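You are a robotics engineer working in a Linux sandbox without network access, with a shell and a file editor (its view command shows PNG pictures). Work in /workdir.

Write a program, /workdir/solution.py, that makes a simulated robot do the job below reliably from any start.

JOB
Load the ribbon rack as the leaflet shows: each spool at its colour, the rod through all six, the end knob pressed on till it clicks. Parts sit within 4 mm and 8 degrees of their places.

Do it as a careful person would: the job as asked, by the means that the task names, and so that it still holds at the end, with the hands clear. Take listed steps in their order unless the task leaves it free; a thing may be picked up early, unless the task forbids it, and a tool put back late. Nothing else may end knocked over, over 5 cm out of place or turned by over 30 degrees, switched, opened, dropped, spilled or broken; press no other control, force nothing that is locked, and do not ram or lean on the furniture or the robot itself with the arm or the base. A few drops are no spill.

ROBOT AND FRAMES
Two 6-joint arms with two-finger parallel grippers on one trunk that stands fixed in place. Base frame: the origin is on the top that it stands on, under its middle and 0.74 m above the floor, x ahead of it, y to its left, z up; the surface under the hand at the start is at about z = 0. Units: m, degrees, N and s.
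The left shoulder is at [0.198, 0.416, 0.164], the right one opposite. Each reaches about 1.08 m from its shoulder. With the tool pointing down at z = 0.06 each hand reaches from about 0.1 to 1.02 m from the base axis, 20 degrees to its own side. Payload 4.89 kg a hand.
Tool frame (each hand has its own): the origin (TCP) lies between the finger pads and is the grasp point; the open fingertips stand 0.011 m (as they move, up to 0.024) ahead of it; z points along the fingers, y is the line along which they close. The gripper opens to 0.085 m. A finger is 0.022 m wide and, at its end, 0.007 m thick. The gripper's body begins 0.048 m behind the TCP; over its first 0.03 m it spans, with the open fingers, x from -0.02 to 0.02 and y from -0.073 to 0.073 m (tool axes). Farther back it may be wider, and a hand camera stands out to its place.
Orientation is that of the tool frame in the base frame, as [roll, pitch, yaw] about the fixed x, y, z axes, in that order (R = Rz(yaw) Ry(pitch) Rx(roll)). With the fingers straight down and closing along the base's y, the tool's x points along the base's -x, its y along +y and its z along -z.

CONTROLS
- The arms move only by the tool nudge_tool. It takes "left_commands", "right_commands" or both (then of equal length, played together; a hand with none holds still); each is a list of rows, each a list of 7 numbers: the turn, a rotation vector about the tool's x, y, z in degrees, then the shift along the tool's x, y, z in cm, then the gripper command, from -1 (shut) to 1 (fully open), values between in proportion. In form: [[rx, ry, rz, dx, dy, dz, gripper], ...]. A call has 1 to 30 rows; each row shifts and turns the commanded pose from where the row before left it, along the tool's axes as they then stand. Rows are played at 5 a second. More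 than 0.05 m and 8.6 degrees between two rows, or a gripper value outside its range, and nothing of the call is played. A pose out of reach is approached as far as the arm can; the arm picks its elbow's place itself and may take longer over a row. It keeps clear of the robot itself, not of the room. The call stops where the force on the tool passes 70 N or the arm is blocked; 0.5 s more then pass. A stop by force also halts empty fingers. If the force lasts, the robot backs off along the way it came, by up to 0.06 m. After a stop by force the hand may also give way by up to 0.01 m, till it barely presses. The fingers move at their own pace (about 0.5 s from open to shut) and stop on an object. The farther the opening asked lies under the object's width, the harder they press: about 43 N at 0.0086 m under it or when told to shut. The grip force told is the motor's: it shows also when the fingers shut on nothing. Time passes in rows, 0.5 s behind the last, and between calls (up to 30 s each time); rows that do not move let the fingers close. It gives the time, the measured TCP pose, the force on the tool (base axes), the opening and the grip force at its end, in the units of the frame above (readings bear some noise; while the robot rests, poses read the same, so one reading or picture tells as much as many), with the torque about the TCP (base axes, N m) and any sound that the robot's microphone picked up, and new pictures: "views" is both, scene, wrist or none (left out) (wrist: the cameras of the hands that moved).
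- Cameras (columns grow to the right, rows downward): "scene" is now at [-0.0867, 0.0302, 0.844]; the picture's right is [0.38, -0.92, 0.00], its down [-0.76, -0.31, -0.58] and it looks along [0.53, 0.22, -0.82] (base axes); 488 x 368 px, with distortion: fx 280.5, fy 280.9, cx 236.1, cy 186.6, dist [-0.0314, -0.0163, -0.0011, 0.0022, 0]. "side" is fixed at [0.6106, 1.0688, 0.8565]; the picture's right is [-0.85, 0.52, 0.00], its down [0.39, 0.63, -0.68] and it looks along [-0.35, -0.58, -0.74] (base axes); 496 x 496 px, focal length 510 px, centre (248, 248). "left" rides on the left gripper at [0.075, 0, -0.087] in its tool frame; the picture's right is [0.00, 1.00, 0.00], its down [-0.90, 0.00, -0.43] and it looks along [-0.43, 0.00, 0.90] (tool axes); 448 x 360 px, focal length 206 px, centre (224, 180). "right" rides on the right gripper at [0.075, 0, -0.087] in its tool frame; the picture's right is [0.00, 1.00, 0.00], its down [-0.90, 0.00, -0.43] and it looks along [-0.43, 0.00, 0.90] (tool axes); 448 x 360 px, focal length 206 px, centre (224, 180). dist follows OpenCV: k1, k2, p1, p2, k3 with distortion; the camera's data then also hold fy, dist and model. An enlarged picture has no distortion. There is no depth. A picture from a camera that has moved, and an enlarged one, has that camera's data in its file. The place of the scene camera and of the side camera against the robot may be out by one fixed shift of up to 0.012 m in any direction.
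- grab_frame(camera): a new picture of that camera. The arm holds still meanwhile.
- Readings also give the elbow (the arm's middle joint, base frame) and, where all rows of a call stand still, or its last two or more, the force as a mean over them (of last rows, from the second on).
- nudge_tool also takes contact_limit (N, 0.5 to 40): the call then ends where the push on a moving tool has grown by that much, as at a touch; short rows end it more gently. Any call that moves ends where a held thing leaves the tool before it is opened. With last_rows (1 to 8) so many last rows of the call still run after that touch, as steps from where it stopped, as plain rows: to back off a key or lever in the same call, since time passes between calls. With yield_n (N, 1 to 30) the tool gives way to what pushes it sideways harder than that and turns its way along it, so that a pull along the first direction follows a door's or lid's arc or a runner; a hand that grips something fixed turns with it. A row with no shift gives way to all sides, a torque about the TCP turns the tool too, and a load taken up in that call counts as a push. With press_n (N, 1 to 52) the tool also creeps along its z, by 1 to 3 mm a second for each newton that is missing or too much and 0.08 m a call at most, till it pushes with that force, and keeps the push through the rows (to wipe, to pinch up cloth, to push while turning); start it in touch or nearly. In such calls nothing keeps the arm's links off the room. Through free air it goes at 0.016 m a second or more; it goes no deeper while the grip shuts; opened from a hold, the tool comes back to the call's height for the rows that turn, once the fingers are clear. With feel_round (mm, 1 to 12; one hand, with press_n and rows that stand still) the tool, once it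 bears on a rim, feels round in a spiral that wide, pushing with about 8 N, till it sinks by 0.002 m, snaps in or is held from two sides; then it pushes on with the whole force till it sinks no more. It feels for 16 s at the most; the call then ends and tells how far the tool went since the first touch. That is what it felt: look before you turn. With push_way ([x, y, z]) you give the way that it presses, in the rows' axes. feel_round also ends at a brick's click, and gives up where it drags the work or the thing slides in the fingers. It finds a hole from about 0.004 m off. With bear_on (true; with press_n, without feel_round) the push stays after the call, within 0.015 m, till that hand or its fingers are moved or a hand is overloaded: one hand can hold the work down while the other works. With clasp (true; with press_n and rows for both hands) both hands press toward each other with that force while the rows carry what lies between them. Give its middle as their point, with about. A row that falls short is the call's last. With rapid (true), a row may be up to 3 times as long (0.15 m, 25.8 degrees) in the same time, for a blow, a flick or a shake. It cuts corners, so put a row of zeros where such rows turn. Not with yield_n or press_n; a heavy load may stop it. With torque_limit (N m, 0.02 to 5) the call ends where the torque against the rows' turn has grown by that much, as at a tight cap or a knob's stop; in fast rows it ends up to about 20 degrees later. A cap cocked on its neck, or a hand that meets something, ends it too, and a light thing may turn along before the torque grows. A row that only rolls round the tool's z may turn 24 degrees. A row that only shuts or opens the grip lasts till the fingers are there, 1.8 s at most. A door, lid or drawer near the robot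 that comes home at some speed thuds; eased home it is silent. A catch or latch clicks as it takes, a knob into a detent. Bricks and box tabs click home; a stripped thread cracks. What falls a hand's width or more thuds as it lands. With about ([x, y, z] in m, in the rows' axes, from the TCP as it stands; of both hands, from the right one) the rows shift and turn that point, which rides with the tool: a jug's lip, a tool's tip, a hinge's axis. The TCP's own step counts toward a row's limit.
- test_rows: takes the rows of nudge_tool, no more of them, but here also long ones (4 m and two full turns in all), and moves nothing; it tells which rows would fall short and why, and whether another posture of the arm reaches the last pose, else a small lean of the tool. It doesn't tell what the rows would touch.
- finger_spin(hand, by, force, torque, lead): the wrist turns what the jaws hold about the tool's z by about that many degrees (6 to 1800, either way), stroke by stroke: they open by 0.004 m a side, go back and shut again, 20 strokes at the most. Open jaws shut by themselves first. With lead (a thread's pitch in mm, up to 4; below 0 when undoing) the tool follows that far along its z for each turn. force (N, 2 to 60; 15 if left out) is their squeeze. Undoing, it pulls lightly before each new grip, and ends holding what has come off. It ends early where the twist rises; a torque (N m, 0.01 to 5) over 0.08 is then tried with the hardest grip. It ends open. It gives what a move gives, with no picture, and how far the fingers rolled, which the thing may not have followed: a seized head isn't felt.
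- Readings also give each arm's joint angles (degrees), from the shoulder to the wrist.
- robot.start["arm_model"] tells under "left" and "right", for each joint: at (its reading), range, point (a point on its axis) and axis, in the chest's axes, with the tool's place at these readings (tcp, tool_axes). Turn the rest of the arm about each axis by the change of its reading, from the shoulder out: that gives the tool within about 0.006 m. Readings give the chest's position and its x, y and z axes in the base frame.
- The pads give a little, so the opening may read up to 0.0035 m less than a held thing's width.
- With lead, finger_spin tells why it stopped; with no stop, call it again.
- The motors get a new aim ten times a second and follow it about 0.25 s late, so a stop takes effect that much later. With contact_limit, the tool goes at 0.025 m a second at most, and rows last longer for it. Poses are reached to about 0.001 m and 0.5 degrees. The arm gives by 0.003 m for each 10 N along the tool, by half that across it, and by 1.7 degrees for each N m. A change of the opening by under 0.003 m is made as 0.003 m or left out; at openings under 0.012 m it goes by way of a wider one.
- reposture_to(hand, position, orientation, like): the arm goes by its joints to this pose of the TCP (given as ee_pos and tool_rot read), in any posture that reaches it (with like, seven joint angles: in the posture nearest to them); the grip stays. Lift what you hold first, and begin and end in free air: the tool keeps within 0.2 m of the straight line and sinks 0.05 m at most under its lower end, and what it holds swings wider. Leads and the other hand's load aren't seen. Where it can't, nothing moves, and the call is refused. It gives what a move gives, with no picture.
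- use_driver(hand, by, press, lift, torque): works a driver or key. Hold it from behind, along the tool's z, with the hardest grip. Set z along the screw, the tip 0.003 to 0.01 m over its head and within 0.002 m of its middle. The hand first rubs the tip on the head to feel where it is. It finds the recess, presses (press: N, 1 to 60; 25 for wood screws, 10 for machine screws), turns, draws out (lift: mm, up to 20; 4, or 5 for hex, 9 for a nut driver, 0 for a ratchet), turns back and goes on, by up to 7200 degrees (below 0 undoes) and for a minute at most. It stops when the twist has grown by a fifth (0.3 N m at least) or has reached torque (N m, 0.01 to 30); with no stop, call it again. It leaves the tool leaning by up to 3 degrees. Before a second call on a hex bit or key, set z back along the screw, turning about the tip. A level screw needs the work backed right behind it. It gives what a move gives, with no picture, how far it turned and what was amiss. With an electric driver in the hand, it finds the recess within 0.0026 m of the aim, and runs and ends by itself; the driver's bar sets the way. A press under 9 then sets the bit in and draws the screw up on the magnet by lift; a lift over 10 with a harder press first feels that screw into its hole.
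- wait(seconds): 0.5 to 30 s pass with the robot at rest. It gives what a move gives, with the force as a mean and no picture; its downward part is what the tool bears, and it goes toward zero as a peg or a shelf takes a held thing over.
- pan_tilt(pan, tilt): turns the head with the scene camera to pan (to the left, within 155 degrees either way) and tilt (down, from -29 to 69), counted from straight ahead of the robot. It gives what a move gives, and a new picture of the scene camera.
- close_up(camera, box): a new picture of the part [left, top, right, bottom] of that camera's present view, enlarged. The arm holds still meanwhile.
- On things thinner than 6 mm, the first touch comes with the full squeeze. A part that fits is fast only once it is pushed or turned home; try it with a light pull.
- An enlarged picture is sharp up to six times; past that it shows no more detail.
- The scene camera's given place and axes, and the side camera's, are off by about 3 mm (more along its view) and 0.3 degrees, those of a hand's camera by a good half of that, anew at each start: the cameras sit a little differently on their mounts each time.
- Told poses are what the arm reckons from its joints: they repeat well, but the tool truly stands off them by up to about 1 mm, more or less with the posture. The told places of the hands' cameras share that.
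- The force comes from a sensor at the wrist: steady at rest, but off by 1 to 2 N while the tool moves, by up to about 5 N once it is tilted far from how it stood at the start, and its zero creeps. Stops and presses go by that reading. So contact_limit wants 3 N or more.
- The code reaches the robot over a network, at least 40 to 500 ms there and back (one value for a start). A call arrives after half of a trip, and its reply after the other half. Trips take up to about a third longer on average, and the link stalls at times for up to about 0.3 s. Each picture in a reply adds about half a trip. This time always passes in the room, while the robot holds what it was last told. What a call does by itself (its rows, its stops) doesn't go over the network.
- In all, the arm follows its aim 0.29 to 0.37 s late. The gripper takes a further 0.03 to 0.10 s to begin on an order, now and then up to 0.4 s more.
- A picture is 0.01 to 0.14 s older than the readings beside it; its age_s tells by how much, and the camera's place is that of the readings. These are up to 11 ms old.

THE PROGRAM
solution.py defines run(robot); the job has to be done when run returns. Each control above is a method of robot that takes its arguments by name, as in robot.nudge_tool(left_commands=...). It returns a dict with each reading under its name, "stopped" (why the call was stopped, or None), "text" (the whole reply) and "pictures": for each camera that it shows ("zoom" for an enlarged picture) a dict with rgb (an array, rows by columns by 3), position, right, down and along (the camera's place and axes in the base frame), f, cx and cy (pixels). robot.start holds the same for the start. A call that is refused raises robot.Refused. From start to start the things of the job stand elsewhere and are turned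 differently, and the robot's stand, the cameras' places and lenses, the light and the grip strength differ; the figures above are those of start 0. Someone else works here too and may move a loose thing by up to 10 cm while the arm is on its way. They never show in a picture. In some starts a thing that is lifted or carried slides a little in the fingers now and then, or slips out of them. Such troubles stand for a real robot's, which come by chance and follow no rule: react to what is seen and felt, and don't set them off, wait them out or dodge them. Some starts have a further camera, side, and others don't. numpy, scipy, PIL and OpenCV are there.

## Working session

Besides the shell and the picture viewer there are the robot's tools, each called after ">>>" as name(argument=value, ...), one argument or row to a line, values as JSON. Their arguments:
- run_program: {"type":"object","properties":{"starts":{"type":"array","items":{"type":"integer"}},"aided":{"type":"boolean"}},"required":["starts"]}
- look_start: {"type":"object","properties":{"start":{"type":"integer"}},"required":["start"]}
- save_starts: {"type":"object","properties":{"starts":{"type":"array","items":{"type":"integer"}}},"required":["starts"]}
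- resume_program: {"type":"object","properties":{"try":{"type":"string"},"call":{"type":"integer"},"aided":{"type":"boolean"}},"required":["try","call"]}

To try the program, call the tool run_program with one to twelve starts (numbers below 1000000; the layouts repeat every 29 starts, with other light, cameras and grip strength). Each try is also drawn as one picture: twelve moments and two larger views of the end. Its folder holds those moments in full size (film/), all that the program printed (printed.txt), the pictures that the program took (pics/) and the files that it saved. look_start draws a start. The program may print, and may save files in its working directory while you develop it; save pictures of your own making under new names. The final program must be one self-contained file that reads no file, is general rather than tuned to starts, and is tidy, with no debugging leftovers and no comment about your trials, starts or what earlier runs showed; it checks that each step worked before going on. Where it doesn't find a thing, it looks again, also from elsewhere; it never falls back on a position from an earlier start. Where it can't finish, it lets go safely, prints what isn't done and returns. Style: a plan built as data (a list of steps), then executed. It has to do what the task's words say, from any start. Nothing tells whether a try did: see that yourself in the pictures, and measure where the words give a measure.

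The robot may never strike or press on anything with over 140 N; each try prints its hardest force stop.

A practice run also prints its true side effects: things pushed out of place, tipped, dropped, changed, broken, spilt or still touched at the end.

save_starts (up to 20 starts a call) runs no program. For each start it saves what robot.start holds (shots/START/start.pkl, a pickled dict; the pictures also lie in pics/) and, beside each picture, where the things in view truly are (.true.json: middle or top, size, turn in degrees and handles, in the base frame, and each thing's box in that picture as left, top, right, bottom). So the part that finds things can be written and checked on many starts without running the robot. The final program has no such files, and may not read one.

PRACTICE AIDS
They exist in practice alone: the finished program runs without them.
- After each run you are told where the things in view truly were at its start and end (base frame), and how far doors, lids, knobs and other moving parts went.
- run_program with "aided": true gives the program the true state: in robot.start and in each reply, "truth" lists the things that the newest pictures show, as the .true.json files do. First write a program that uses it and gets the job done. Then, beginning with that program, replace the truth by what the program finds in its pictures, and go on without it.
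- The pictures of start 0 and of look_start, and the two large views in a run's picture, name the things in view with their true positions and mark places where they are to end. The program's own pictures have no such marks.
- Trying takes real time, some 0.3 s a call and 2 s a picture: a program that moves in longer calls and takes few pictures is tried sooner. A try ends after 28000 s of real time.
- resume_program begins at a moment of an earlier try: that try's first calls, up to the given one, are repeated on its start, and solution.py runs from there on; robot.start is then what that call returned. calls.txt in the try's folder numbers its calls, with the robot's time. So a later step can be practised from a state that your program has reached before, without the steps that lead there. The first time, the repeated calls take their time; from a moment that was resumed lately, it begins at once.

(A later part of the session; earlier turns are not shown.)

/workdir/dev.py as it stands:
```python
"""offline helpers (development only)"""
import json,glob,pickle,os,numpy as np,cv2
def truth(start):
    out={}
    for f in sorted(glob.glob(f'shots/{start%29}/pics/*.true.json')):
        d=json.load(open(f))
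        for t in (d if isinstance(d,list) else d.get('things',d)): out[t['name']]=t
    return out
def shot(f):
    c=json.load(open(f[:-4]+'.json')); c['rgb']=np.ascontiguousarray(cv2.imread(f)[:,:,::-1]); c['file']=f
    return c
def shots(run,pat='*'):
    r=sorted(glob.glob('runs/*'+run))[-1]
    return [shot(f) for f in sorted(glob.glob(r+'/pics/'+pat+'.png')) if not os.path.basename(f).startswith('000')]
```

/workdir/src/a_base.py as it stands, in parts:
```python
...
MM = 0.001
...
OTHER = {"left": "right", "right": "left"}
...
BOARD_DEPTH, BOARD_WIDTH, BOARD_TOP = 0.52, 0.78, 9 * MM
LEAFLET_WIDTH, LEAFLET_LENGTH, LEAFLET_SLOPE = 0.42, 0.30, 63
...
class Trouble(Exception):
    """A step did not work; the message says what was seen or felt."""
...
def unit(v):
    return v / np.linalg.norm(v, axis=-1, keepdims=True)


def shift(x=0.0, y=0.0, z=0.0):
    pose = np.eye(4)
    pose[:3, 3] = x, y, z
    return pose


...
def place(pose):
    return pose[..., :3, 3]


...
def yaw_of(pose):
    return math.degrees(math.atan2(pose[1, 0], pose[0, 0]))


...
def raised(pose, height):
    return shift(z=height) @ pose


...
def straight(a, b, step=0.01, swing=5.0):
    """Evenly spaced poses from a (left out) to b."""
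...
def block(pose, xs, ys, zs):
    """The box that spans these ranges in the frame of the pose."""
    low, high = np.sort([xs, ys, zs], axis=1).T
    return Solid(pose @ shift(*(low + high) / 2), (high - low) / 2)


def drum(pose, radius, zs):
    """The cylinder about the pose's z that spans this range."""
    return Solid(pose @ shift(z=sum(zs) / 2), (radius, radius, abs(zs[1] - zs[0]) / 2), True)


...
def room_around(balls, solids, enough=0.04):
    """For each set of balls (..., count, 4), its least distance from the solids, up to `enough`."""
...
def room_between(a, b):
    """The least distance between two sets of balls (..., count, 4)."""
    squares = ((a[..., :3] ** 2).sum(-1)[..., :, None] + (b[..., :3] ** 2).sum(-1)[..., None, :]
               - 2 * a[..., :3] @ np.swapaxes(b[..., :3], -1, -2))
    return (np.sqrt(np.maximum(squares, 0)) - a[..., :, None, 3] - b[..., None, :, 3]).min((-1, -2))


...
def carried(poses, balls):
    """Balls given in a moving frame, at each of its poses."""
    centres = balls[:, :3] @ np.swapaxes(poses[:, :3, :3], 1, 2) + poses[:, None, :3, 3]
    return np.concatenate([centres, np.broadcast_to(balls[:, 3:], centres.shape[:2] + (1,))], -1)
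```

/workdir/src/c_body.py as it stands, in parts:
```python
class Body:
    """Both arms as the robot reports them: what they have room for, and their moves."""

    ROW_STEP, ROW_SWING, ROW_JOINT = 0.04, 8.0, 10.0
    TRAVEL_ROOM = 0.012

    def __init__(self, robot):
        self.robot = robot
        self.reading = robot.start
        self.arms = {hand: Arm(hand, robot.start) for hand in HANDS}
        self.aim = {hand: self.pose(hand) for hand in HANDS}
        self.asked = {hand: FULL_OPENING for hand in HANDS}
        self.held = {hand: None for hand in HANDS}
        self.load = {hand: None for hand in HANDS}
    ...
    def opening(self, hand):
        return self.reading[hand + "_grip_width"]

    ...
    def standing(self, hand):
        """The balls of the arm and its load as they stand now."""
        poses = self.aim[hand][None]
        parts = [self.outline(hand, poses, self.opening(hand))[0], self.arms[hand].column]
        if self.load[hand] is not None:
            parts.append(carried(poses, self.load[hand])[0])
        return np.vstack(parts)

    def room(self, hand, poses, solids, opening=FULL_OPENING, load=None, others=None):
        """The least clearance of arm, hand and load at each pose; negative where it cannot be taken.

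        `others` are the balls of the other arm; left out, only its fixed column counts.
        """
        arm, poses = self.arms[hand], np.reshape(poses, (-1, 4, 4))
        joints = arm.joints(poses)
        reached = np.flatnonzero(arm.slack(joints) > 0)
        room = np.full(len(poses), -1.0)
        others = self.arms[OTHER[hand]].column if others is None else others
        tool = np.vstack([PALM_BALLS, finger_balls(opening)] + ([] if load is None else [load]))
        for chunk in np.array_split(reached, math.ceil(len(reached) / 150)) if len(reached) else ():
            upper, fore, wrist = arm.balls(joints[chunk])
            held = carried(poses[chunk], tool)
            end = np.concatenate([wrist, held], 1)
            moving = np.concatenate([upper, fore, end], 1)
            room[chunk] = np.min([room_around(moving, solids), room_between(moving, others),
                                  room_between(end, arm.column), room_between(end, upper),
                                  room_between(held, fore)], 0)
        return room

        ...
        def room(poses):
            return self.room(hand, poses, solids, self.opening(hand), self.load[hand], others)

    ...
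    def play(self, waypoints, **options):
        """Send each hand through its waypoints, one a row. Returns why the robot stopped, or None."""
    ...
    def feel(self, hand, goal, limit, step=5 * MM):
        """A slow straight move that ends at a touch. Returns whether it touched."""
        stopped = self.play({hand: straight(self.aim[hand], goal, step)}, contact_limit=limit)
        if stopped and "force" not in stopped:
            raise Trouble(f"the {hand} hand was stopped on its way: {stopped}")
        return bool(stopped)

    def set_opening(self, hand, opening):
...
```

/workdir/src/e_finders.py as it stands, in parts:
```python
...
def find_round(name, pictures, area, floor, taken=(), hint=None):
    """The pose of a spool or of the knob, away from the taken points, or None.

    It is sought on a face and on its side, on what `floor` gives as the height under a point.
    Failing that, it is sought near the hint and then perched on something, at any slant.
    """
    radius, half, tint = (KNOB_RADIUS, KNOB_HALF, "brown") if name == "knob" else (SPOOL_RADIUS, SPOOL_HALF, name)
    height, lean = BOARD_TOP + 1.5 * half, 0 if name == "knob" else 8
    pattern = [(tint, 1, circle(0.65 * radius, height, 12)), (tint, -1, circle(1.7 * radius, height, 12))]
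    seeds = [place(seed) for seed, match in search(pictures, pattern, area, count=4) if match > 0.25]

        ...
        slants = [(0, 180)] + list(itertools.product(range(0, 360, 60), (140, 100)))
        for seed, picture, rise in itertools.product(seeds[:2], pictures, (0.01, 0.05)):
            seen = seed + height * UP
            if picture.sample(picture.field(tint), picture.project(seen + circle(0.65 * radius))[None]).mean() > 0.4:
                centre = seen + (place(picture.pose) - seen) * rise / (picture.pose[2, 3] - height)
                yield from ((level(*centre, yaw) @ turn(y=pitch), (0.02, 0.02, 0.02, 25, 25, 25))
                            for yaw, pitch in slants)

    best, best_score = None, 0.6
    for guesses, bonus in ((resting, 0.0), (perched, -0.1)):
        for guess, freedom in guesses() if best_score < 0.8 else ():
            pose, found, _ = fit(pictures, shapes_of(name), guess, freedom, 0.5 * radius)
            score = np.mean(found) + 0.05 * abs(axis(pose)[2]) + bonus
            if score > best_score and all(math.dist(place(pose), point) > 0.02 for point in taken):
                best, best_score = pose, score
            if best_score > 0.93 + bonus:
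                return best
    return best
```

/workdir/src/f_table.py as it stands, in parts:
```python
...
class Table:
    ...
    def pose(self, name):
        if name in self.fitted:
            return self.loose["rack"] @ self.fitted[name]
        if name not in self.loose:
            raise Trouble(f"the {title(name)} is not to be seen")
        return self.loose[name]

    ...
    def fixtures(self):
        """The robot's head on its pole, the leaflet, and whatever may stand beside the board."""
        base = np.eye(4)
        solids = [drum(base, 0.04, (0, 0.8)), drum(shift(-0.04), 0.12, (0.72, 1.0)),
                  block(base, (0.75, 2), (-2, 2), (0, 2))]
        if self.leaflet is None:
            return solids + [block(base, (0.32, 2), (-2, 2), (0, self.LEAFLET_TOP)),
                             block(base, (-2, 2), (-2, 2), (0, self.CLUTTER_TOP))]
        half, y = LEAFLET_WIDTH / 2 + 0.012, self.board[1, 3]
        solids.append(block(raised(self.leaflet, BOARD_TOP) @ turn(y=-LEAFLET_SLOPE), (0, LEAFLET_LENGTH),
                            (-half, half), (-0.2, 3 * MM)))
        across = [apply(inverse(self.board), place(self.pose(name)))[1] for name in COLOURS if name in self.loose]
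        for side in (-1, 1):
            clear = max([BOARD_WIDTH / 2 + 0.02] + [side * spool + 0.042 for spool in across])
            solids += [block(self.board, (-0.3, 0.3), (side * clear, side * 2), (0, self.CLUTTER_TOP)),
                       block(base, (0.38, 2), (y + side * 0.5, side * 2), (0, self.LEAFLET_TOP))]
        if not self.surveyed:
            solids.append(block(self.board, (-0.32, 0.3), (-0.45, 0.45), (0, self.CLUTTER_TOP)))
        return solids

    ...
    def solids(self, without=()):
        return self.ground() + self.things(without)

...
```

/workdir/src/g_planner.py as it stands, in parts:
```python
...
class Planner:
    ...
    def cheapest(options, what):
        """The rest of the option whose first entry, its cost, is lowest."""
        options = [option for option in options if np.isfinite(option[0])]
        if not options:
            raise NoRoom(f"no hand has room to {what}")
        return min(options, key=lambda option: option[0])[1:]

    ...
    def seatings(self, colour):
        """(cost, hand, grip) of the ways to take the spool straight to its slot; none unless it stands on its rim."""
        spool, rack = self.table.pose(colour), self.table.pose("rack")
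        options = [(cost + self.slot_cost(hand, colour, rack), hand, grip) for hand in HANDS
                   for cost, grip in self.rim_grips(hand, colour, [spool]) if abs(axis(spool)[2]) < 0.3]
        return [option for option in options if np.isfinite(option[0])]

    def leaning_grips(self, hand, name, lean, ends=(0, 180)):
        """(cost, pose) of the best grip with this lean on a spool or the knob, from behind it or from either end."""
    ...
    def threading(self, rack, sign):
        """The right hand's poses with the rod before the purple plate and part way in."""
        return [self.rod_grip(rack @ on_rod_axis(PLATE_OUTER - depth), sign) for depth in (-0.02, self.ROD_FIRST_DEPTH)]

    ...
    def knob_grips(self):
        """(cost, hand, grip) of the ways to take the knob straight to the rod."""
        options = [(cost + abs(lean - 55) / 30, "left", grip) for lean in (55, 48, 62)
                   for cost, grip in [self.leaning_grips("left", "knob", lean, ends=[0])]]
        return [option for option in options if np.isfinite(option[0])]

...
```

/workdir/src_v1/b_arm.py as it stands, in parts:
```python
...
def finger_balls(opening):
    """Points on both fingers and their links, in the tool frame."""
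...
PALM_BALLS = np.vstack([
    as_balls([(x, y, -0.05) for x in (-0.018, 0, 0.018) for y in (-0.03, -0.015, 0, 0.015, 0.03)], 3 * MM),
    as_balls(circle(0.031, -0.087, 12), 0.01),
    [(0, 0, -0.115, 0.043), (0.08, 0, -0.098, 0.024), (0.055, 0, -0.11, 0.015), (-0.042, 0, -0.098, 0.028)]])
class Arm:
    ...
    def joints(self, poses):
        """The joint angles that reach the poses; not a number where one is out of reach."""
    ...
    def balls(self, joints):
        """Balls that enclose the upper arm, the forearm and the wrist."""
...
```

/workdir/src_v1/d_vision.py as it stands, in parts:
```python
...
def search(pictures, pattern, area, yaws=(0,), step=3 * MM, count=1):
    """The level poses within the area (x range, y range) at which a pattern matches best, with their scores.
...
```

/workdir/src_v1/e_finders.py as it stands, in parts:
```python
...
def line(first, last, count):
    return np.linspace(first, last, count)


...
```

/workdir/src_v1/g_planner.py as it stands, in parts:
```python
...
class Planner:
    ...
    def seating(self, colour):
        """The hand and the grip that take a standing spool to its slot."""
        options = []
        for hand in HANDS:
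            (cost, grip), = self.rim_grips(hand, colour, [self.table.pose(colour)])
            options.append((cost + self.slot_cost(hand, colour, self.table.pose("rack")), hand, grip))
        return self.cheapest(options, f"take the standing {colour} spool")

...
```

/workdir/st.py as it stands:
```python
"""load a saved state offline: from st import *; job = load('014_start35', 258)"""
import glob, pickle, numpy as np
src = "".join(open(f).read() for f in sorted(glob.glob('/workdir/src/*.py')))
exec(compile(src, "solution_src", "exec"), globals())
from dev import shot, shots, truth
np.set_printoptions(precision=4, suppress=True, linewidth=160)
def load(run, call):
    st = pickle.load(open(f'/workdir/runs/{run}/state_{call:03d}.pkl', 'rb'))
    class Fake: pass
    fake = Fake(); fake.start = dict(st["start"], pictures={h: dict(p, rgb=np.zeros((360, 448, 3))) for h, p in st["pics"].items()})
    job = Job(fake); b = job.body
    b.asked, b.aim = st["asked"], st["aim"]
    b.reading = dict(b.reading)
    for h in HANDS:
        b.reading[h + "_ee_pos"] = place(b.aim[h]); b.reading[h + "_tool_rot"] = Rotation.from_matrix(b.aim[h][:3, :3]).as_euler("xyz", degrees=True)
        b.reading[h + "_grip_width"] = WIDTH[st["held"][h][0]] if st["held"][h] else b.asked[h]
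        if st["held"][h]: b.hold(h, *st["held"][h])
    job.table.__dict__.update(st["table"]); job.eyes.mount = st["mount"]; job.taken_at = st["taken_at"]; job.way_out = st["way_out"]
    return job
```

```bash
cd /workdir && python3 - <<'EOF'
from st import *
job = load('014_start35', 258); b = job.body; arm = b.arms["right"]
def terms(pose, hand="right"):
    arm = b.arms[hand]
    j = arm.joints(pose[None]); upper, fore, wrist = arm.balls(j)
    tool = np.vstack([PALM_BALLS, finger_balls(b.opening(hand))] + ([] if b.load[hand] is None else [b.load[hand]])); held = carried(pose[None], tool)
    end = np.concatenate([wrist, held], 1); moving = np.concatenate([upper, fore, end], 1)
    print(j, "solids", [(i, round(float(room_around(moving, [s])[0]),4)) for i, s in enumerate(job.table.solids()) if room_around(moving, [s])[0] < .02], "other", room_between(moving, b.standing(OTHER[hand])), room_between(end, arm.column), room_between(end, upper), room_between(held, fore))
    print("  parts vs solids", [round(float(room_around(p, job.table.solids())[0]),4) for p in (upper, fore, wrist, held)])
terms(b.aim["right"]); terms(raised(b.aim["right"], .07)); terms(job.taken_at["right"])
before, inside = job.planner.threading(job.table.pose("rack"), -1); terms(raised(before, .03))
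print(place(job.table.leaflet), yaw_of(job.table.leaflet))
print("---- 31")
job = load('014_start31', 291); b = job.body
terms(b.aim["left"], "left"); print(b.aim["left"], b.aim["right"], sep="\n")
print(np.array([p[0] for p in b.arms["left"].balls(b.arms["left"].joints(b.aim["left"][None]))][2]))
EOF
grep -E "TROUBLE|STOP s|locate knob" runs/014_start31/log.txt | cut -c1-220; ls runs/014_start31/film runs/014_start31/pics | tr '\n' ' ' | sed 's/[0-9]*_[a-z]*.json//g'
```

```text
[[ 40.1629  27.0538  97.8544 124.9082  90.     -48.8153]] solids [(10, -0.0006)] other [0.2337] [0.4156] [0.2701] [0.0966]
  parts vs solids [0.04, 0.0273, 0.0341, -0.0006]
[[ 40.1629  22.2784  93.2776 115.556   90.     -48.8153]] solids [] other [0.1866] [0.4385] [0.2733] [0.0966]
  parts vs solids [0.04, 0.04, 0.04, 0.0333]
[[ 40.1629  29.5077  99.3065 128.8142  90.     -48.8153]] solids [(0, 0.0181), (1, 0.0091), (7, 0.0109), (11, -0.0045), (12, -0.0049), (13, 0.0077)] other [0.2566] [0.4083] [0.2692] [0.0966]
  parts vs solids [0.04, 0.0109, 0.029, -0.0049]
[[ 43.917   19.1751 105.6081 124.7832  90.     -45.4007]] solids [] other [0.2114] [0.3721] [0.2584] [0.0971]
  parts vs solids [0.04, 0.0344, 0.0354, 0.0203]
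[0.531 0.333 0.   ] -0.7500000000000001
---- 31
[[-35.3395  41.8003  76.7791  57.5178 110.7669 -11.1425]] solids [(4, 0.0021)] other [0.0551] [0.377] [0.2745] [0.0666]
  parts vs solids [0.04, 0.0251, 0.0021, 0.0382]
[[-0.4429 -0.206  -0.8726  0.4776]
 [-0.0925  0.9785 -0.1841  0.6571]
 [ 0.8918 -0.0008 -0.4524  0.0964]
 [ 0.      0.      0.      1.    ]]
[[-0.1632  0.9848 -0.0594  0.3758]
 [ 0.9254  0.1736  0.3368  0.2774]
 [ 0.342  -0.     -0.9397  0.1725]
 [ 0.      0.      0.      1.    ]]
[[0.5718 0.783  0.2934 0.047 ]
 [0.5976 0.7465 0.2934 0.047 ]
 [0.6235 0.7101 0.2934 0.047 ]
 [0.6493 0.6737 0.2934 0.047 ]
 [0.6434 0.6695 0.3065 0.047 ]
 [0.6661 0.6856 0.2562 0.047 ]
 [0.6888 0.7016 0.2059 0.047 ]
 [0.7019 0.7044 0.2127 0.046 ]
 [0.6684 0.6974 0.1953 0.046 ]
 [0.635  0.6903 0.178  0.046 ]
 [0.6015 0.6832 0.1606 0.046 ]]
    locate knob: [463.3, 655.0, 20.0] z[0.0, -0.0, -1.0] yaw 0.0 ERR [-0.7, 1.0, 0.0] true yaw 41.0 tilt 0
    locate knob: [462.8, 654.1, 20.8] z[-0.146, -0.031, -0.989] yaw 178.3 ERR [-1.2, 0.1, 0.8] true yaw 41.0 tilt 0
  #291 t=485.8  {'cl': 5.0} left x6 at [477.6, 657.1, 96.4] miss [-0.6, -0.3, 2.4] 0.50deg F [1.7, 2.3, 1.2] w 46.4 STOP stopped in row 6 (left hand): the arm was blocked; the commanded pose is now the measured one 
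!! TROUBLE the left hand was stopped on its way: stopped in row 6 (left hand): the arm was blocked; the commanded pose is now the measured one
    locate knob: [463.6, 654.4, 20.0] z[0.0, -0.0, -1.0] yaw 0.0 ERR [-0.4, 0.4, 0.0] true yaw 41.0 tilt 0
    locate knob: [463.0, 654.1, 20.6] z[-0.144, -0.041, -0.989] yaw -179.5 ERR [-1.0, 0.1, 0.6] true yaw 41.0 tilt 0
  #316 t=529.5  {'cl': 5.0} left x6 at [464.8, 657.7, 100.7] miss [-13.5, 0.3, 6.9] 0.20deg F [2.9, 2.2, 1.1] w 46.4 STOP stopped in row 6 (left hand): the arm was blocked; the commanded pose is now the measured one 
!! TROUBLE the left hand was stopped on its way: stopped in row 6 (left hand): the arm was blocked; the commanded pose is now the measured one
    locate knob: [463.1, 654.4, 20.0] z[0.0, -0.0, -1.0] yaw 0.0 ERR [-0.9, 0.4, 0.0] true yaw 41.0 tilt 0
    locate knob: [463.4, 654.3, 20.0] z[0.0, -0.0, -1.0] yaw 0.0 ERR [-0.6, 0.3, 0.0] true yaw 41.0 tilt 0
runs/014_start31/film: 00_0s.png 01_28s.png 02_66s.png 03_88s.png 04_116s.png 05_146s.png 06_204s.png 07_254s.png 08_317s.png 09_394s.png 10_546s.png 11_627s.png  runs/014_start31/pics:  000_left.png  000_right.png  000_scene.png  000_side.png  003_right.png  006_left.png  008_zoom.png  011_zoom.png  013_zoom.png  016_zoom.png  018_zoom.png  021_zoom.png  023_zoom.png  028_zoom.png  030_zoom.png  032_zoom.png  035_zoom.png  037_zoom.png  041_zoom.png  044_zoom.png  046_zoom.png  050_zoom.png  069_zoom.png  072_zoom.png  088_zoom.png  096_zoom.png  109_zoom.png  126_zoom.png  133_zoom.png  145_zoom.png  161_zoom.png  168_zoom.png  181_zoom.png  197_zoom.png  204_zoom.png  217_zoom.png  231_zoom.png  239_zoom.png  252_zoom.png  267_zoom.png  269_zoom.png  277_zoom.png  288_zoom.png  290_zoom.png  302_zoom.png  304_zoom.png  317_zoom.png  330_zoom.png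  333_zoom.png  344_zoom.png  346_zoom.png  348_zoom.png  351_zoom.png  355_zoom.png  357_zoom.png  360_zoom.png  368_zoom.png  371_zoom.png  373_zoom.png  376_zoom.png  379_zoom.png  381_zoom.png  384_zoom.png  394_zoom.png  400_zoom.png  402_zoom.png  422_zoom.png 
```

```bash
cd /workdir && python3 - <<'EOF'
import cv2, numpy as np
R='runs/014_start31/'
ims=[cv2.imread(R+f) for f in ('pics/000_side.png','pics/000_scene.png','film/11_627s.png')]
ims=[cv2.resize(i,(int(i.shape[1]*620/i.shape[0]),620),interpolation=cv2.INTER_CUBIC) for i in ims]
cv2.imwrite('v/a.png',np.hstack(ims))
k=[cv2.resize(cv2.imread(R+'pics/'+f),(448,360)) for f in ('333_zoom.png','360_zoom.png','394_zoom.png','006_left.png')]
cv2.imwrite('v/b.png',np.hstack(k))
EOF
```

```text
(no output)
```

View /workdir/v/a.png

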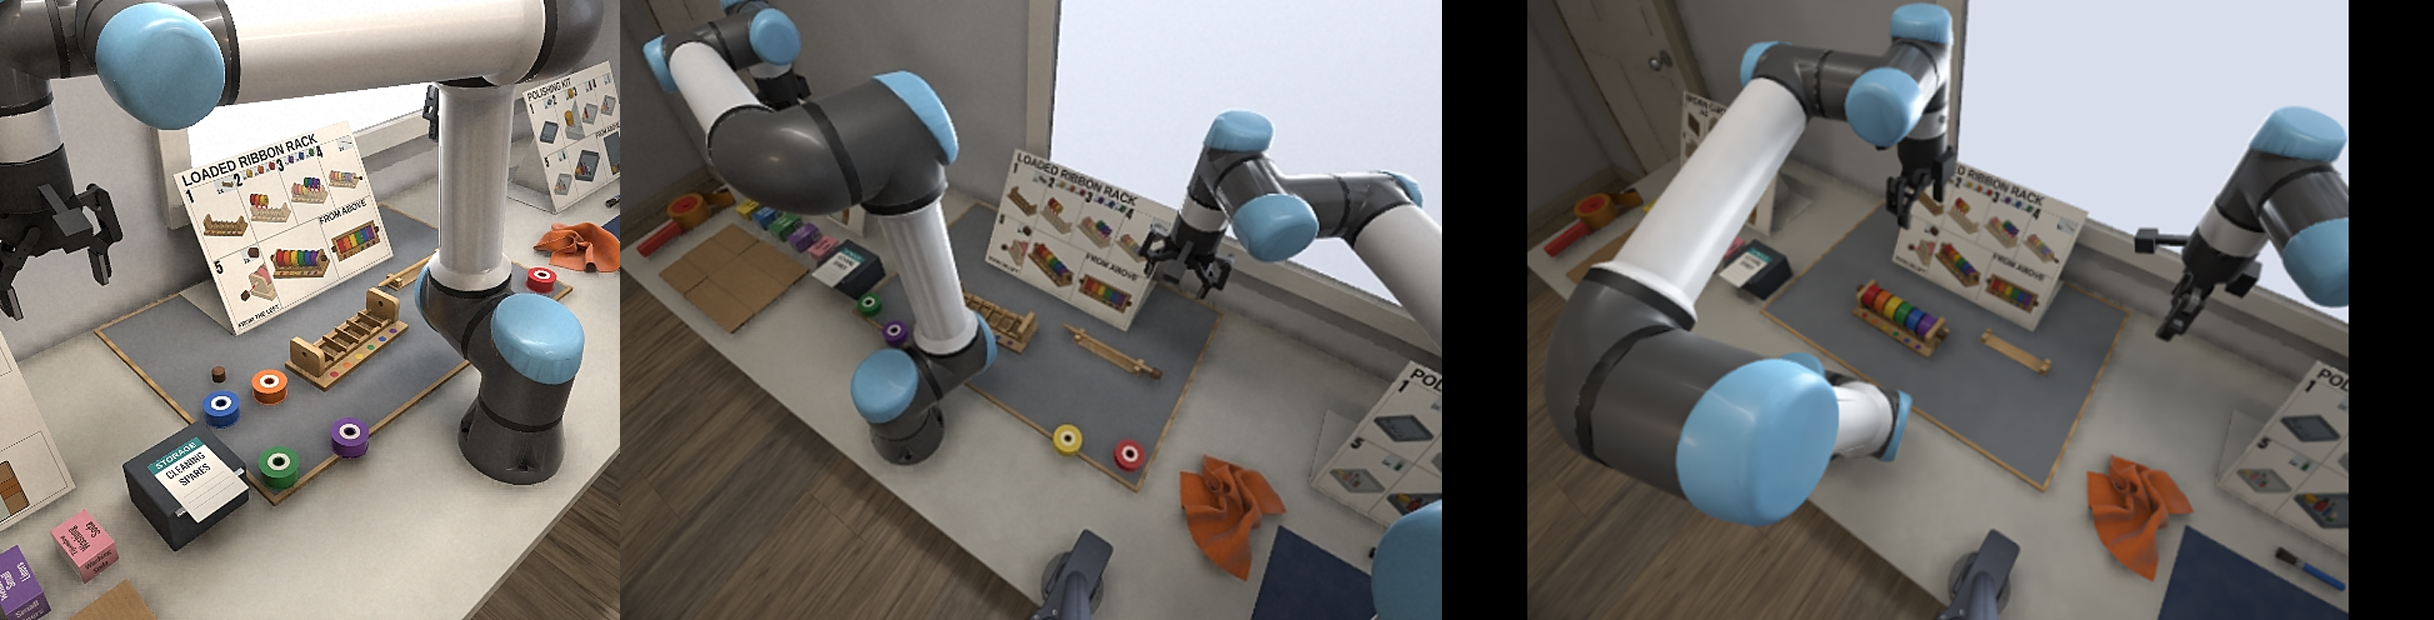

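View /workdir/v/b.png

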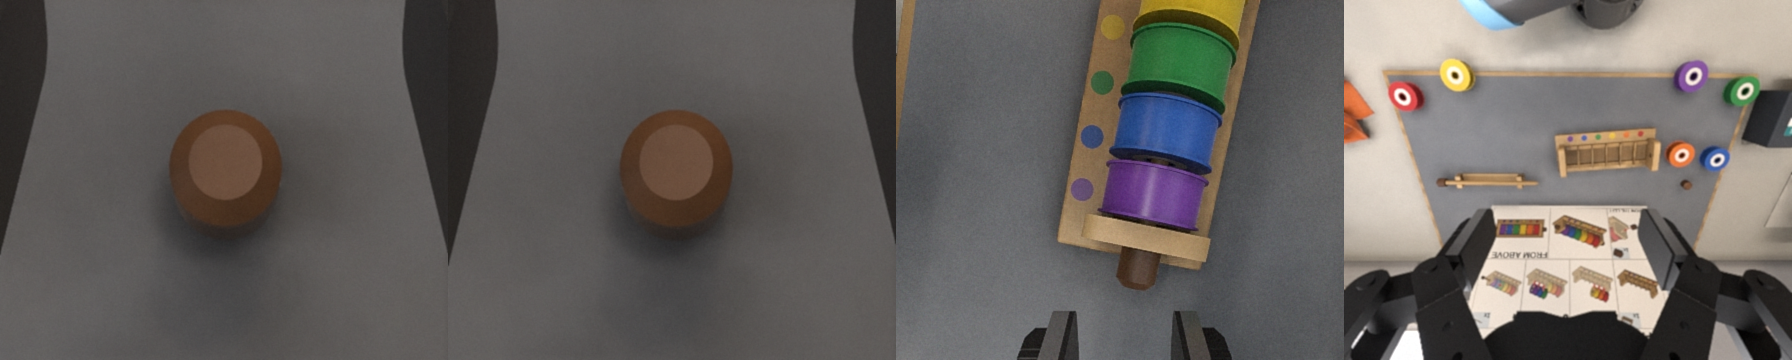

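```bash
cd /workdir && grep -h "locate knob" runs/014_start35/log.txt | cut -c1-150; python3 - <<'EOF'
import re,glob,numpy as np
for f in sorted(glob.glob('/workdir/runs/014*/log.txt')):
    for l in open(f):
        m=re.search(r'locate (\w+): (None|\[.*?\]) (?:z(\[.*?\]).*ERR (\[.*?\]) true yaw \S+ tilt (\S+))?',l)
        if m and (m[2]=='None' or (m[4] and (np.linalg.norm(eval(m[4]))>4 or (m[1] not in('rack','rod') and abs(np.degrees(np.arccos(min(1,abs(eval(m[3])[2]))))-min(float(m[5]),180-float(m[5])))>5)))): print(f[19:30],l.strip()[:150])
EOF
```

```text
    locate knob: [423.9, 28.6, 73.3] z[0.218, -0.095, -0.971] yaw -179.4 ERR [-21.1, -427.4, 53.3] true yaw -55.0 tilt 0
    locate knob: [443.7, 456.8, 20.0] z[0.0, -0.0, -1.0] yaw 0.0 ERR [-1.3, 0.8, 0.0] true yaw -55.0 tilt 0
    locate knob: [444.4, 457.2, 20.0] z[0.0, -0.0, -1.0] yaw 0.0 ERR [-0.6, 1.2, 0.0] true yaw -55.0 tilt 0
tart31/log. locate knob: [462.8, 654.1, 20.8] z[-0.146, -0.031, -0.989] yaw 178.3 ERR [-1.2, 0.1, 0.8] true yaw 41.0 tilt 0
tart31/log. locate knob: [463.0, 654.1, 20.6] z[-0.144, -0.041, -0.989] yaw -179.5 ERR [-1.0, 0.1, 0.6] true yaw 41.0 tilt 0
tart35/log. locate knob: [423.9, 28.6, 73.3] z[0.218, -0.095, -0.971] yaw -179.4 ERR [-21.1, -427.4, 53.3] true yaw -55.0 tilt 0
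tart37/log. locate red: [193.9, 72.1, 13.4] z[0.164, -0.003, -0.986] yaw 0.0 ERR [-2.1, -1.9, -5.6] true yaw -41.0 tilt 13
tart41/log. locate rack: [352.2, 354.9, 9.0] z[0.0, 0.0, 1.0] yaw -90.0 ERR [0.7, -5.1, -0.0] true yaw -90.0 tilt 0
tart41/log. locate rack: [355.7, 361.5, 9.0] z[0.0, 0.0, 1.0] yaw -90.0 ERR [4.2, 1.5, 0.0] true yaw -90.0 tilt 0
tart42/log. locate green: [203.8, 640.0, 13.3] z[0.196, -0.01, -0.981] yaw 0.1 ERR [-0.2, 2.0, -6.7] true yaw -123.0 tilt 16
tart42/log. locate green: [203.7, 639.8, 13.3] z[0.196, -0.007, -0.98] yaw 0.0 ERR [-0.3, 1.8, -6.7] true yaw -123.0 tilt 16
tart44/log. locate yellow: [193.7, 184.5, 13.5] z[0.18, -0.009, -0.984] yaw 0.0 ERR [-1.3, 1.5, -5.5] true yaw 105.0 tilt 14
```

```bash
cd /workdir && cat > ed.py <<'EOF'
def sub(path, old, new, count=1):
    path = "/workdir/" + path
    s = open(path).read()
    assert old in s, (path, old)
    open(path, "w").write(s.replace(old, new) if count == 0 else s.replace(old, new, count))
EOF
python3 - <<'EOF'
from ed import sub
P="src/e_finders.py"
sub(P, '''    """The pose of a spool or of the knob, away from the taken points, or None.
''', '''    """The pose of a spool or of the knob, in line with none of the taken points, or None.
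''')
sub(P, '''    best, best_score = None, 0.6
    for guesses, bonus in ((resting, 0.0), (perched, -0.1)):
        for guess, freedom in guesses() if best_score < 0.8 else ():
''', '''    def is_taken(centre):
        return any(np.linalg.norm(np.cross(unit(centre - camera), point - camera)) < 1.2 * radius
                   for point in taken for camera in (place(picture.pose) for picture in pictures))

    best, best_score, enough = None, 0.6, 0.65 if name == "knob" else 0.8
    for guesses, bonus in ((resting, 0.0), (perched, -0.1)):
        for guess, freedom in guesses() if best_score < enough else ():
''')
sub(P, "all(math.dist(place(pose), point) > 0.02 for point in taken):", "not is_taken(place(pose)):")
P="src/f_table.py"
sub(P, '''        """The robot's head on its pole, the leaflet, and whatever may stand beside the board."""
        base = np.eye(4)
        solids = [drum(base, 0.04, (0, 0.8)), drum(shift(-0.04), 0.12, (0.72, 1.0)),
                  block(base, (0.75, 2), (-2, 2), (0, 2))]
        if self.leaflet is None:
            return solids + [block(base, (0.32, 2), (-2, 2), (0, self.LEAFLET_TOP)),
                             block(base, (-2, 2), (-2, 2), (0, self.CLUTTER_TOP))]
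        half, y = LEAFLET_WIDTH / 2 + 0.012, self.board[1, 3]
''', '''        """The robot's head on its pole, the leaflet, and whatever may stand behind and beside the board."""
        base = np.eye(4)
        solids = [drum(base, 0.04, (0, 0.8)), drum(shift(-0.04), 0.12, (0.72, 1.0))]
        if self.leaflet is None:
            return solids + [block(base, (x, 2), (-2, 2), (0, top))
                             for x, top in ((-2, self.CLUTTER_TOP), (0.32, self.LEAFLET_TOP), (0.7, 2))]
        half, (x, y, _) = LEAFLET_WIDTH / 2 + 0.012, place(self.board)
        solids.append(block(base, (x + BOARD_DEPTH / 2, 2), (-2, 2), (0, 2)))
''')
P="src/c_body.py"
sub(P, '''    TRAVEL_ROOM = 0.012
''', '''    TRAVEL_ROOM, LINK_MARGIN = 0.012, 8 * MM
''')
sub(P, '''        `others` are the balls of the other arm; left out, only its fixed column counts.
''', '''        `others` are the balls of the other arm; left out, only its fixed column counts.
        The links feel no touch, so they keep a margin from the solids.
''')
sub(P, '''            room[chunk] = np.min([room_around(moving, solids), room_between(moving, others),
''', '''            links = np.concatenate([upper, fore, wrist], 1) + [0, 0, 0, self.LINK_MARGIN]
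            room[chunk] = np.min([room_around(np.concatenate([links, held], 1), solids), room_between(moving, others),
''')
sub(P, '''        stopped = self.play({hand: straight(self.aim[hand], goal, step)}, contact_limit=limit)
        if stopped and "force" not in stopped:
            raise Trouble(f"the {hand} hand was stopped on its way: {stopped}")
        return bool(stopped)
''', '''        start = self.aim[hand]
        stopped = self.play({hand: straight(start, goal, step)}, contact_limit=limit)
        if stopped and "force" not in stopped:
            raise Trouble(f"the {hand} hand was stopped on its way: {stopped}")
        if stopped and "line" in stopped:
            path = straight(start, goal, 0.1 * MM)
            self.aim[hand] = path[np.argmin(np.linalg.norm(place(path) - place(self.pose(hand)), axis=1))]
        return bool(stopped)
''')
sub(P, '''        """A slow straight move that ends at a touch. Returns whether it touched."""''',
 '''        """A slow straight move that ends at a touch, with the aim left on its line. Returns whether it touched."""''')
EOF
cat p1.py
```

```text
"""offline planner check on the true layouts"""
from dev import *
import sys,time
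for f in ('a_base','b_arm','c_body','d_vision','e_finders','f_table','g_planner'): exec(open(f'src/{f}.py').read())
class R: pass
def world(s):
    T=truth(s); r=R(); r.start=pickle.load(open(f'shots/{s}/start.pkl','rb'))
    b=Body(r); t=Table(); t.surveyed=True
    rest=T.get('rod rest') or T.get('spool rod')
    if rest is None or 'ribbon rack' not in T: return None
    yaw=T['rod rest']['yaw']+90 if 'rod rest' in T else 0
    t.board=level(*rest['centre'][:2],0,yaw)@shift(0.015,0.2); t.leaflet=t.board@shift(0.0625)
    rk=T['ribbon rack']; t.loose['rack']=level(*rk['centre'][:2],0.009,rk['yaw'])@shift(y=0.0055)
    t.loose['rest']=level(*rest['centre'][:2],0.009,yaw)
    t.loose['rod']=t.loose['rest']@shift(0,0.1225,0.021)@turn(x=-90)
    if 'rod end knob' in T: t.loose['knob']=shift(*T['rod end knob']['centre'])@turn(x=180)
    for c in COLOURS:
        k=T.get(c+' ribbon spool')
        if k is None: continue
        loc=apply(inverse(t.board),k['centre'])
        out=np.array([-1,0,0.]) if loc[0]+0.26<0.39-abs(loc[1]) else np.array([0,np.sign(loc[1]),0.])
        a=np.radians(k['tilt']); t.loose[c]=frame(k['centre'],-(UP*np.cos(a)+out*np.sin(a)))
    return b,t,Planner(b,t)
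if __name__=='__main__':
  for s in (map(int,sys.argv[1:]) if sys.argv[1:] else range(29)):
    w=world(s)
    if w is None: print(s,'incomplete'); continue
    b,t,p=w; t0=time.time(); line=f'{s} yb={t.board[1,3]:.2f} '
    orig=Planner.cheapest; last=[0]
    def ch(o,what):
        r=orig(o,what); last[0]=min(x[0] for x in o); return r
    p.cheapest=ch
    try:
        m=p.rack_move()
        if m:
            h,g,goal=m; y0=yaw_of(t.loose['rack']); t.loose['rack']=goal@inverse(g)@t.loose['rack']
            line+=f"rack {h[0]} {y0:.0f}->{yaw_of(t.loose['rack']):.0f} {np.round(place(inverse(t.board)@t.loose['rack'])[:2],2)} c{last[0]:.1f} |"
        else: line+=f"rack stays {yaw_of(t.loose['rack']):.0f} c{p.rack_cost([t.loose['rack']])[0]:.1f} |"
    except Trouble as e: line+=str(e)
    for c in COLOURS:
        if c not in t.loose: line+=f' {c}?'; continue
        try:
            h,g,d=p.standing_up(c); lean=np.degrees(np.arcsin(-(inverse(g)@t.loose[c])[0,2]))
            line+=f' {c[0]}:{h[0]}{lean:.0f} c{last[0]:.1f}'
            t.loose[c]=d@inverse(g)@t.loose[c]; h,g=p.seating(c); line+=h[0]
        except Trouble as e: line+=f' [{e}]'
        del t.loose[c]; t.fitted[c]=seat(c)
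    if 'knob' in t.loose: line+=' knob '+str([round(float(p.leaning_grips('left','knob',l,p.KNOB_OPENING)[0]),1) for l in (45,55,62)])
    print(line,f'{time.time()-t0:.0f}s',flush=True)
```

```bash
cd /workdir && python3 - <<'EOF'
from ed import sub
sub("p1.py", "h,g=p.seating(c); line+=h[0]", "h,g=p.cheapest(p.seatings(c),'seat'); line+=h[0]")
sub("p1.py", "[round(float(p.leaning_grips('left','knob',l,p.KNOB_OPENING)[0]),1) for l in (45,55,62)]", "[round(float(o[0]),1) for o in p.knob_grips()]")
EOF
(python3 p1.py $(seq 0 14) > /tmp/p1a & python3 p1.py $(seq 15 28) > /tmp/p1b; wait); cat /tmp/p1a /tmp/p1b
```

```text
0 yb=0.34 rack stays -107 c2.5 | r:l55 c1.5l o:l45 c1.8l y:l55 c1.6l g:l45 c2.1l b:l45 c1.7l p:l55 c1.5l knob [0.7, 1.0, 1.0] 6s
1 yb=-0.25 rack l -14->-77 [-0.14  0.01] c2.3 | r:r65 c2.5r o:r45 c2.1r y:r65 c1.9r g:l55 c1.9r b:r45 c1.5r p:r55 c1.4r knob [0.7, 0.8, 1.1] 7s
2 yb=0.36 rack l -86->-90 [-0.09  0.06] c2.1 | r:l55 c1.7l o:l45 c2.4l y:l55 c1.3l g:l45 c2.5l b:l45 c1.9l p:l55 c1.6l knob [0.9, 0.8, 1.3] 7s
3 yb=0.34 rack l -19->-102 [-0.09  0.03] c4.4 | r:l55 c1.3l o:l45 c2.0l y:l45 c1.6l g:l55 c1.8l b:l45 c1.9l p:l55 c1.6l knob [0.6, 0.7, 1.1] 5s
4 yb=0.34 rack l -25->-102 [-0.14 -0.03] c2.9 | r:l45 c2.1l o:l45 c1.8l y:l55 c1.5l g:l55 c2.6l b:l45 c1.7l p:l55 c1.6l knob [0.5, 0.8, 1.0] 6s
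5 yb=0.34 rack l 104->-102 [-0.14 -0.02] c3.7 | r:l55 c1.6l o:l55 c1.6l y:l55 c1.5l g:l45 c2.8l b:l45 c1.7l p:l55 c1.5l knob [0.5, 0.7, 0.8] 6s
6 yb=0.33 rack l 12->-91 [-0.09  0.04] c3.4 | r:l55 c2.0l o:l55 c2.1l y:l55 c1.5l g:l45 c2.0l b:l45 c1.4l p:l55 c1.5l knob [2.5, 2.6] 6s
7 yb=-0.23 rack l -178->-90 [-0.11  0.  ] c2.9 | r:r45 c2.4r o:r45 c1.7l y:r55 c2.0l g:r55 c1.6l b:l55 c1.7r p:r55 c1.5r knob [0.6, 0.7, 0.9] 6s
8 yb=0.34 rack l 170->-102 [-0.11  0.02] c3.1 | r:l55 c2.0l o:l45 c1.8l y:l55 c1.3l g:l55 c2.0l b:l45 c1.6l p:l55 c1.6l knob [0.5, 0.7, 0.9] 6s
9 yb=0.32 rack l -81->-101 [-0.11  0.  ] c2.6 | r:l45 c2.1l o:l45 c2.9l y:l45 c1.5l g:l45 c2.1l b:l45 c1.7l p:l55 c1.8l knob [0.7, 0.9, 1.2] 6s
10 yb=0.32 rack l -9->-90 [-0.09  0.04] c3.1 | r:l55 c1.5l o:l45 c2.1l y:l55 c1.6l g:l45 c2.5l b:l55 c1.7l p:l55 c1.6l knob [0.5, 0.7, 0.9] 6s
11 yb=0.34 rack l 28->-102 [-0.14 -0.01] c3.3 | r:l55 c1.9l o:l45 c2.1l y:l55 c1.5l g:l45 c1.8l b:l45 c1.7l p:l55 c1.5l knob [0.5, 0.7, 0.8] 6s
12 yb=0.34 rack l -90->-90 [-0.09  0.06] c2.0 | r:l45 c1.8l o:l55 c1.7l y:l55 c1.2l g:l45 c2.2l b:l45 c1.6l p:l55 c1.5l knob [0.5, 0.7, 1.0] 7s
13 yb=0.34 rack l 29->-102 [-0.11  0.01] c3.1 | r:l45 c2.4l o:l45 c1.9l y:l55 c1.4l g:l55 c1.9l b:l45 c1.9l p:l55 c1.5l knob [0.6, 0.9, 1.1] 6s
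14 yb=0.31 rack l 160->-102 [-0.12 -0.02] c2.9 | r:l45 c2.3l o:l45 c1.9l y:l45 c1.6l g:l45 c2.2l b:l45 c1.8l p:l55 c1.7l knob [0.6, 0.7, 1.2] 6s
15 yb=0.34 rack l 149->-102 [-0.12 -0.01] c3.4 | r:l55 c1.7l o:l45 c2.2l y:l55 c1.4l g:l55 c2.2l b:l45 c1.7l p:l55 c1.5l knob [0.4, 0.6, 0.7] 6s
16 yb=0.33 rack l -20->-103 [-0.11 -0.03] c3.5 | r:l55 c1.7l o:l55 c1.8l y:l65 c1.6l g:l45 c2.1l b:l55 c1.7l p:l55 c1.5l knob [0.6, 0.9, 1.0] 5s
17 yb=0.34 rack l 167->-90 [-0.11  0.04] c3.1 | r:l55 c1.8l o:l55 c1.8l y:l55 c1.4l g:l55 c2.2l b:l45 c1.7l p:l55 c1.5l knob [1.0, 1.2, 1.2] 6s
18 yb=0.34 rack l 2->-99 [-0.08 -0.03] c5.8 | r:l55 c1.7l o:l45 c2.2l y:l55 c2.0l g:l45 c2.3l b:l45 c2.2l p:l55 c2.0r knob [0.7, 0.7, 1.1] 5s
19 yb=0.34 rack stays -104 c2.0 | r:l45 c1.9l o:l45 c2.5l y:l55 c1.4l g:l55 c1.9l b:l55 c1.5l p:l55 c1.5l knob [0.4, 0.7, 0.8] 5s
20 yb=0.36 rack l -113->-102 [-0.06  0.03] c3.0 | r:l55 c1.8l o:l55 c1.7l y:l55 c1.2l g:l65 c2.0l b:l45 c1.6l p:l55 c1.5l knob [0.5, 0.8, 0.8] 6s
21 yb=0.32 rack l -89->-101 [-0.09 -0.01] c2.9 | r:l55 c2.0l o:l45 c2.5l y:l55 c1.6l g:l55 c3.0l b:l55 c1.8l p:l55 c1.8l knob [0.7, 0.8, 1.2] 6s
22 yb=0.34 rack l -85->-102 [-0.08  0.03] c2.7 | r:l55 c1.6l o:l55 c1.6l y:l55 c1.5l g:l45 c1.6l b:l45 c1.4l p:l55 c1.5l knob [0.8, 1.0, 1.0] 6s
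23 yb=0.34 rack stays -92 c3.3 | r:l55 c1.7l o:l55 c2.0l y:l55 c1.7l g:l45 c2.4l b:l45 c1.5l p:l55 c1.5l knob [1.2, 1.3, 1.4] 5s
24 yb=0.05 rack stays -91 c1.9 | r:r55 c1.5l o:l45 c2.0l y:r55 c1.3l g:l55 c1.6l b:l45 c1.5l p:l55 c1.5l knob [1.1, 1.3, 2.1] 7s
25 yb=-0.27 rack l -170->-78 [-0.14  0.02] c2.7 | r:r55 c1.9r o:r45 c1.7r y:r55 c1.9r g:l55 c1.5r b:r55 c1.8r p:r65 c1.5r knob [0.5, 0.7, 0.8] 7s
26 yb=0.34 rack l -91->-103 [-0.09  0.01] c3.5 | r:l45 c1.7l o:l55 c2.2l y:l55 c1.6l g:l45 c2.3l b:l45 c1.7l p:l55 c1.7l knob [0.7, 0.8, 1.1] 6s
27 yb=-0.24 rack r -169->-78 [-0.14 -0.01] c2.5 | r:r55 c2.2r o:r45 c1.8r y:r65 c2.0r g:r55 c1.6r b:r45 c1.4r p:r55 c1.4r knob [0.9, 1.0, 1.6] 6s
28 yb=0.32 rack l -89->-101 [-0.09 -0.02] c4.3 | r:l45 c1.6l o:l45 c2.2l y:l55 c1.9l g:l45 c2.2l b:l55 c1.5l p:l55 c1.6l knob [0.5, 0.8, 0.8] 5s
```

```bash
cd /workdir && ls && wc -l src/*.py && cat build.sh && ./build.sh dev && wc solution.py
```

```text
build.sh
c1.py
c2.py
c3.py
c4.py
dev.py
devwrap.py
ed.py
exp.py
lg.sh
m1.py
mont.py
p1.py
p2.py
pics
resume.sh
runs
shots
solution.py
src
src_v1
st.py
start0
summ.py
summ2.py
t1.py
tri.py
v
x_knob.py
xlib.py
  257 src/a_base.py
  106 src/b_arm.py
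  222 src/c_body.py
  149 src/d_vision.py
  140 src/e_finders.py
  126 src/f_table.py
  236 src/g_planner.py
  226 src/h_hands.py
  402 src/i_job.py
   41 src/j_plan.py
 1905 total
#!/bin/bash
# ./build.sh dev | final
cd /workdir
if [ "$1" = final ]; then cat src/*.py > solution.py; else cat src/*.py devwrap.py $2 > solution.py; fi
python3 -c "import ast;ast.parse(open('solution.py').read())" && wc -l solution.py
1989 solution.py
 1989 11730 99172 solution.py
```

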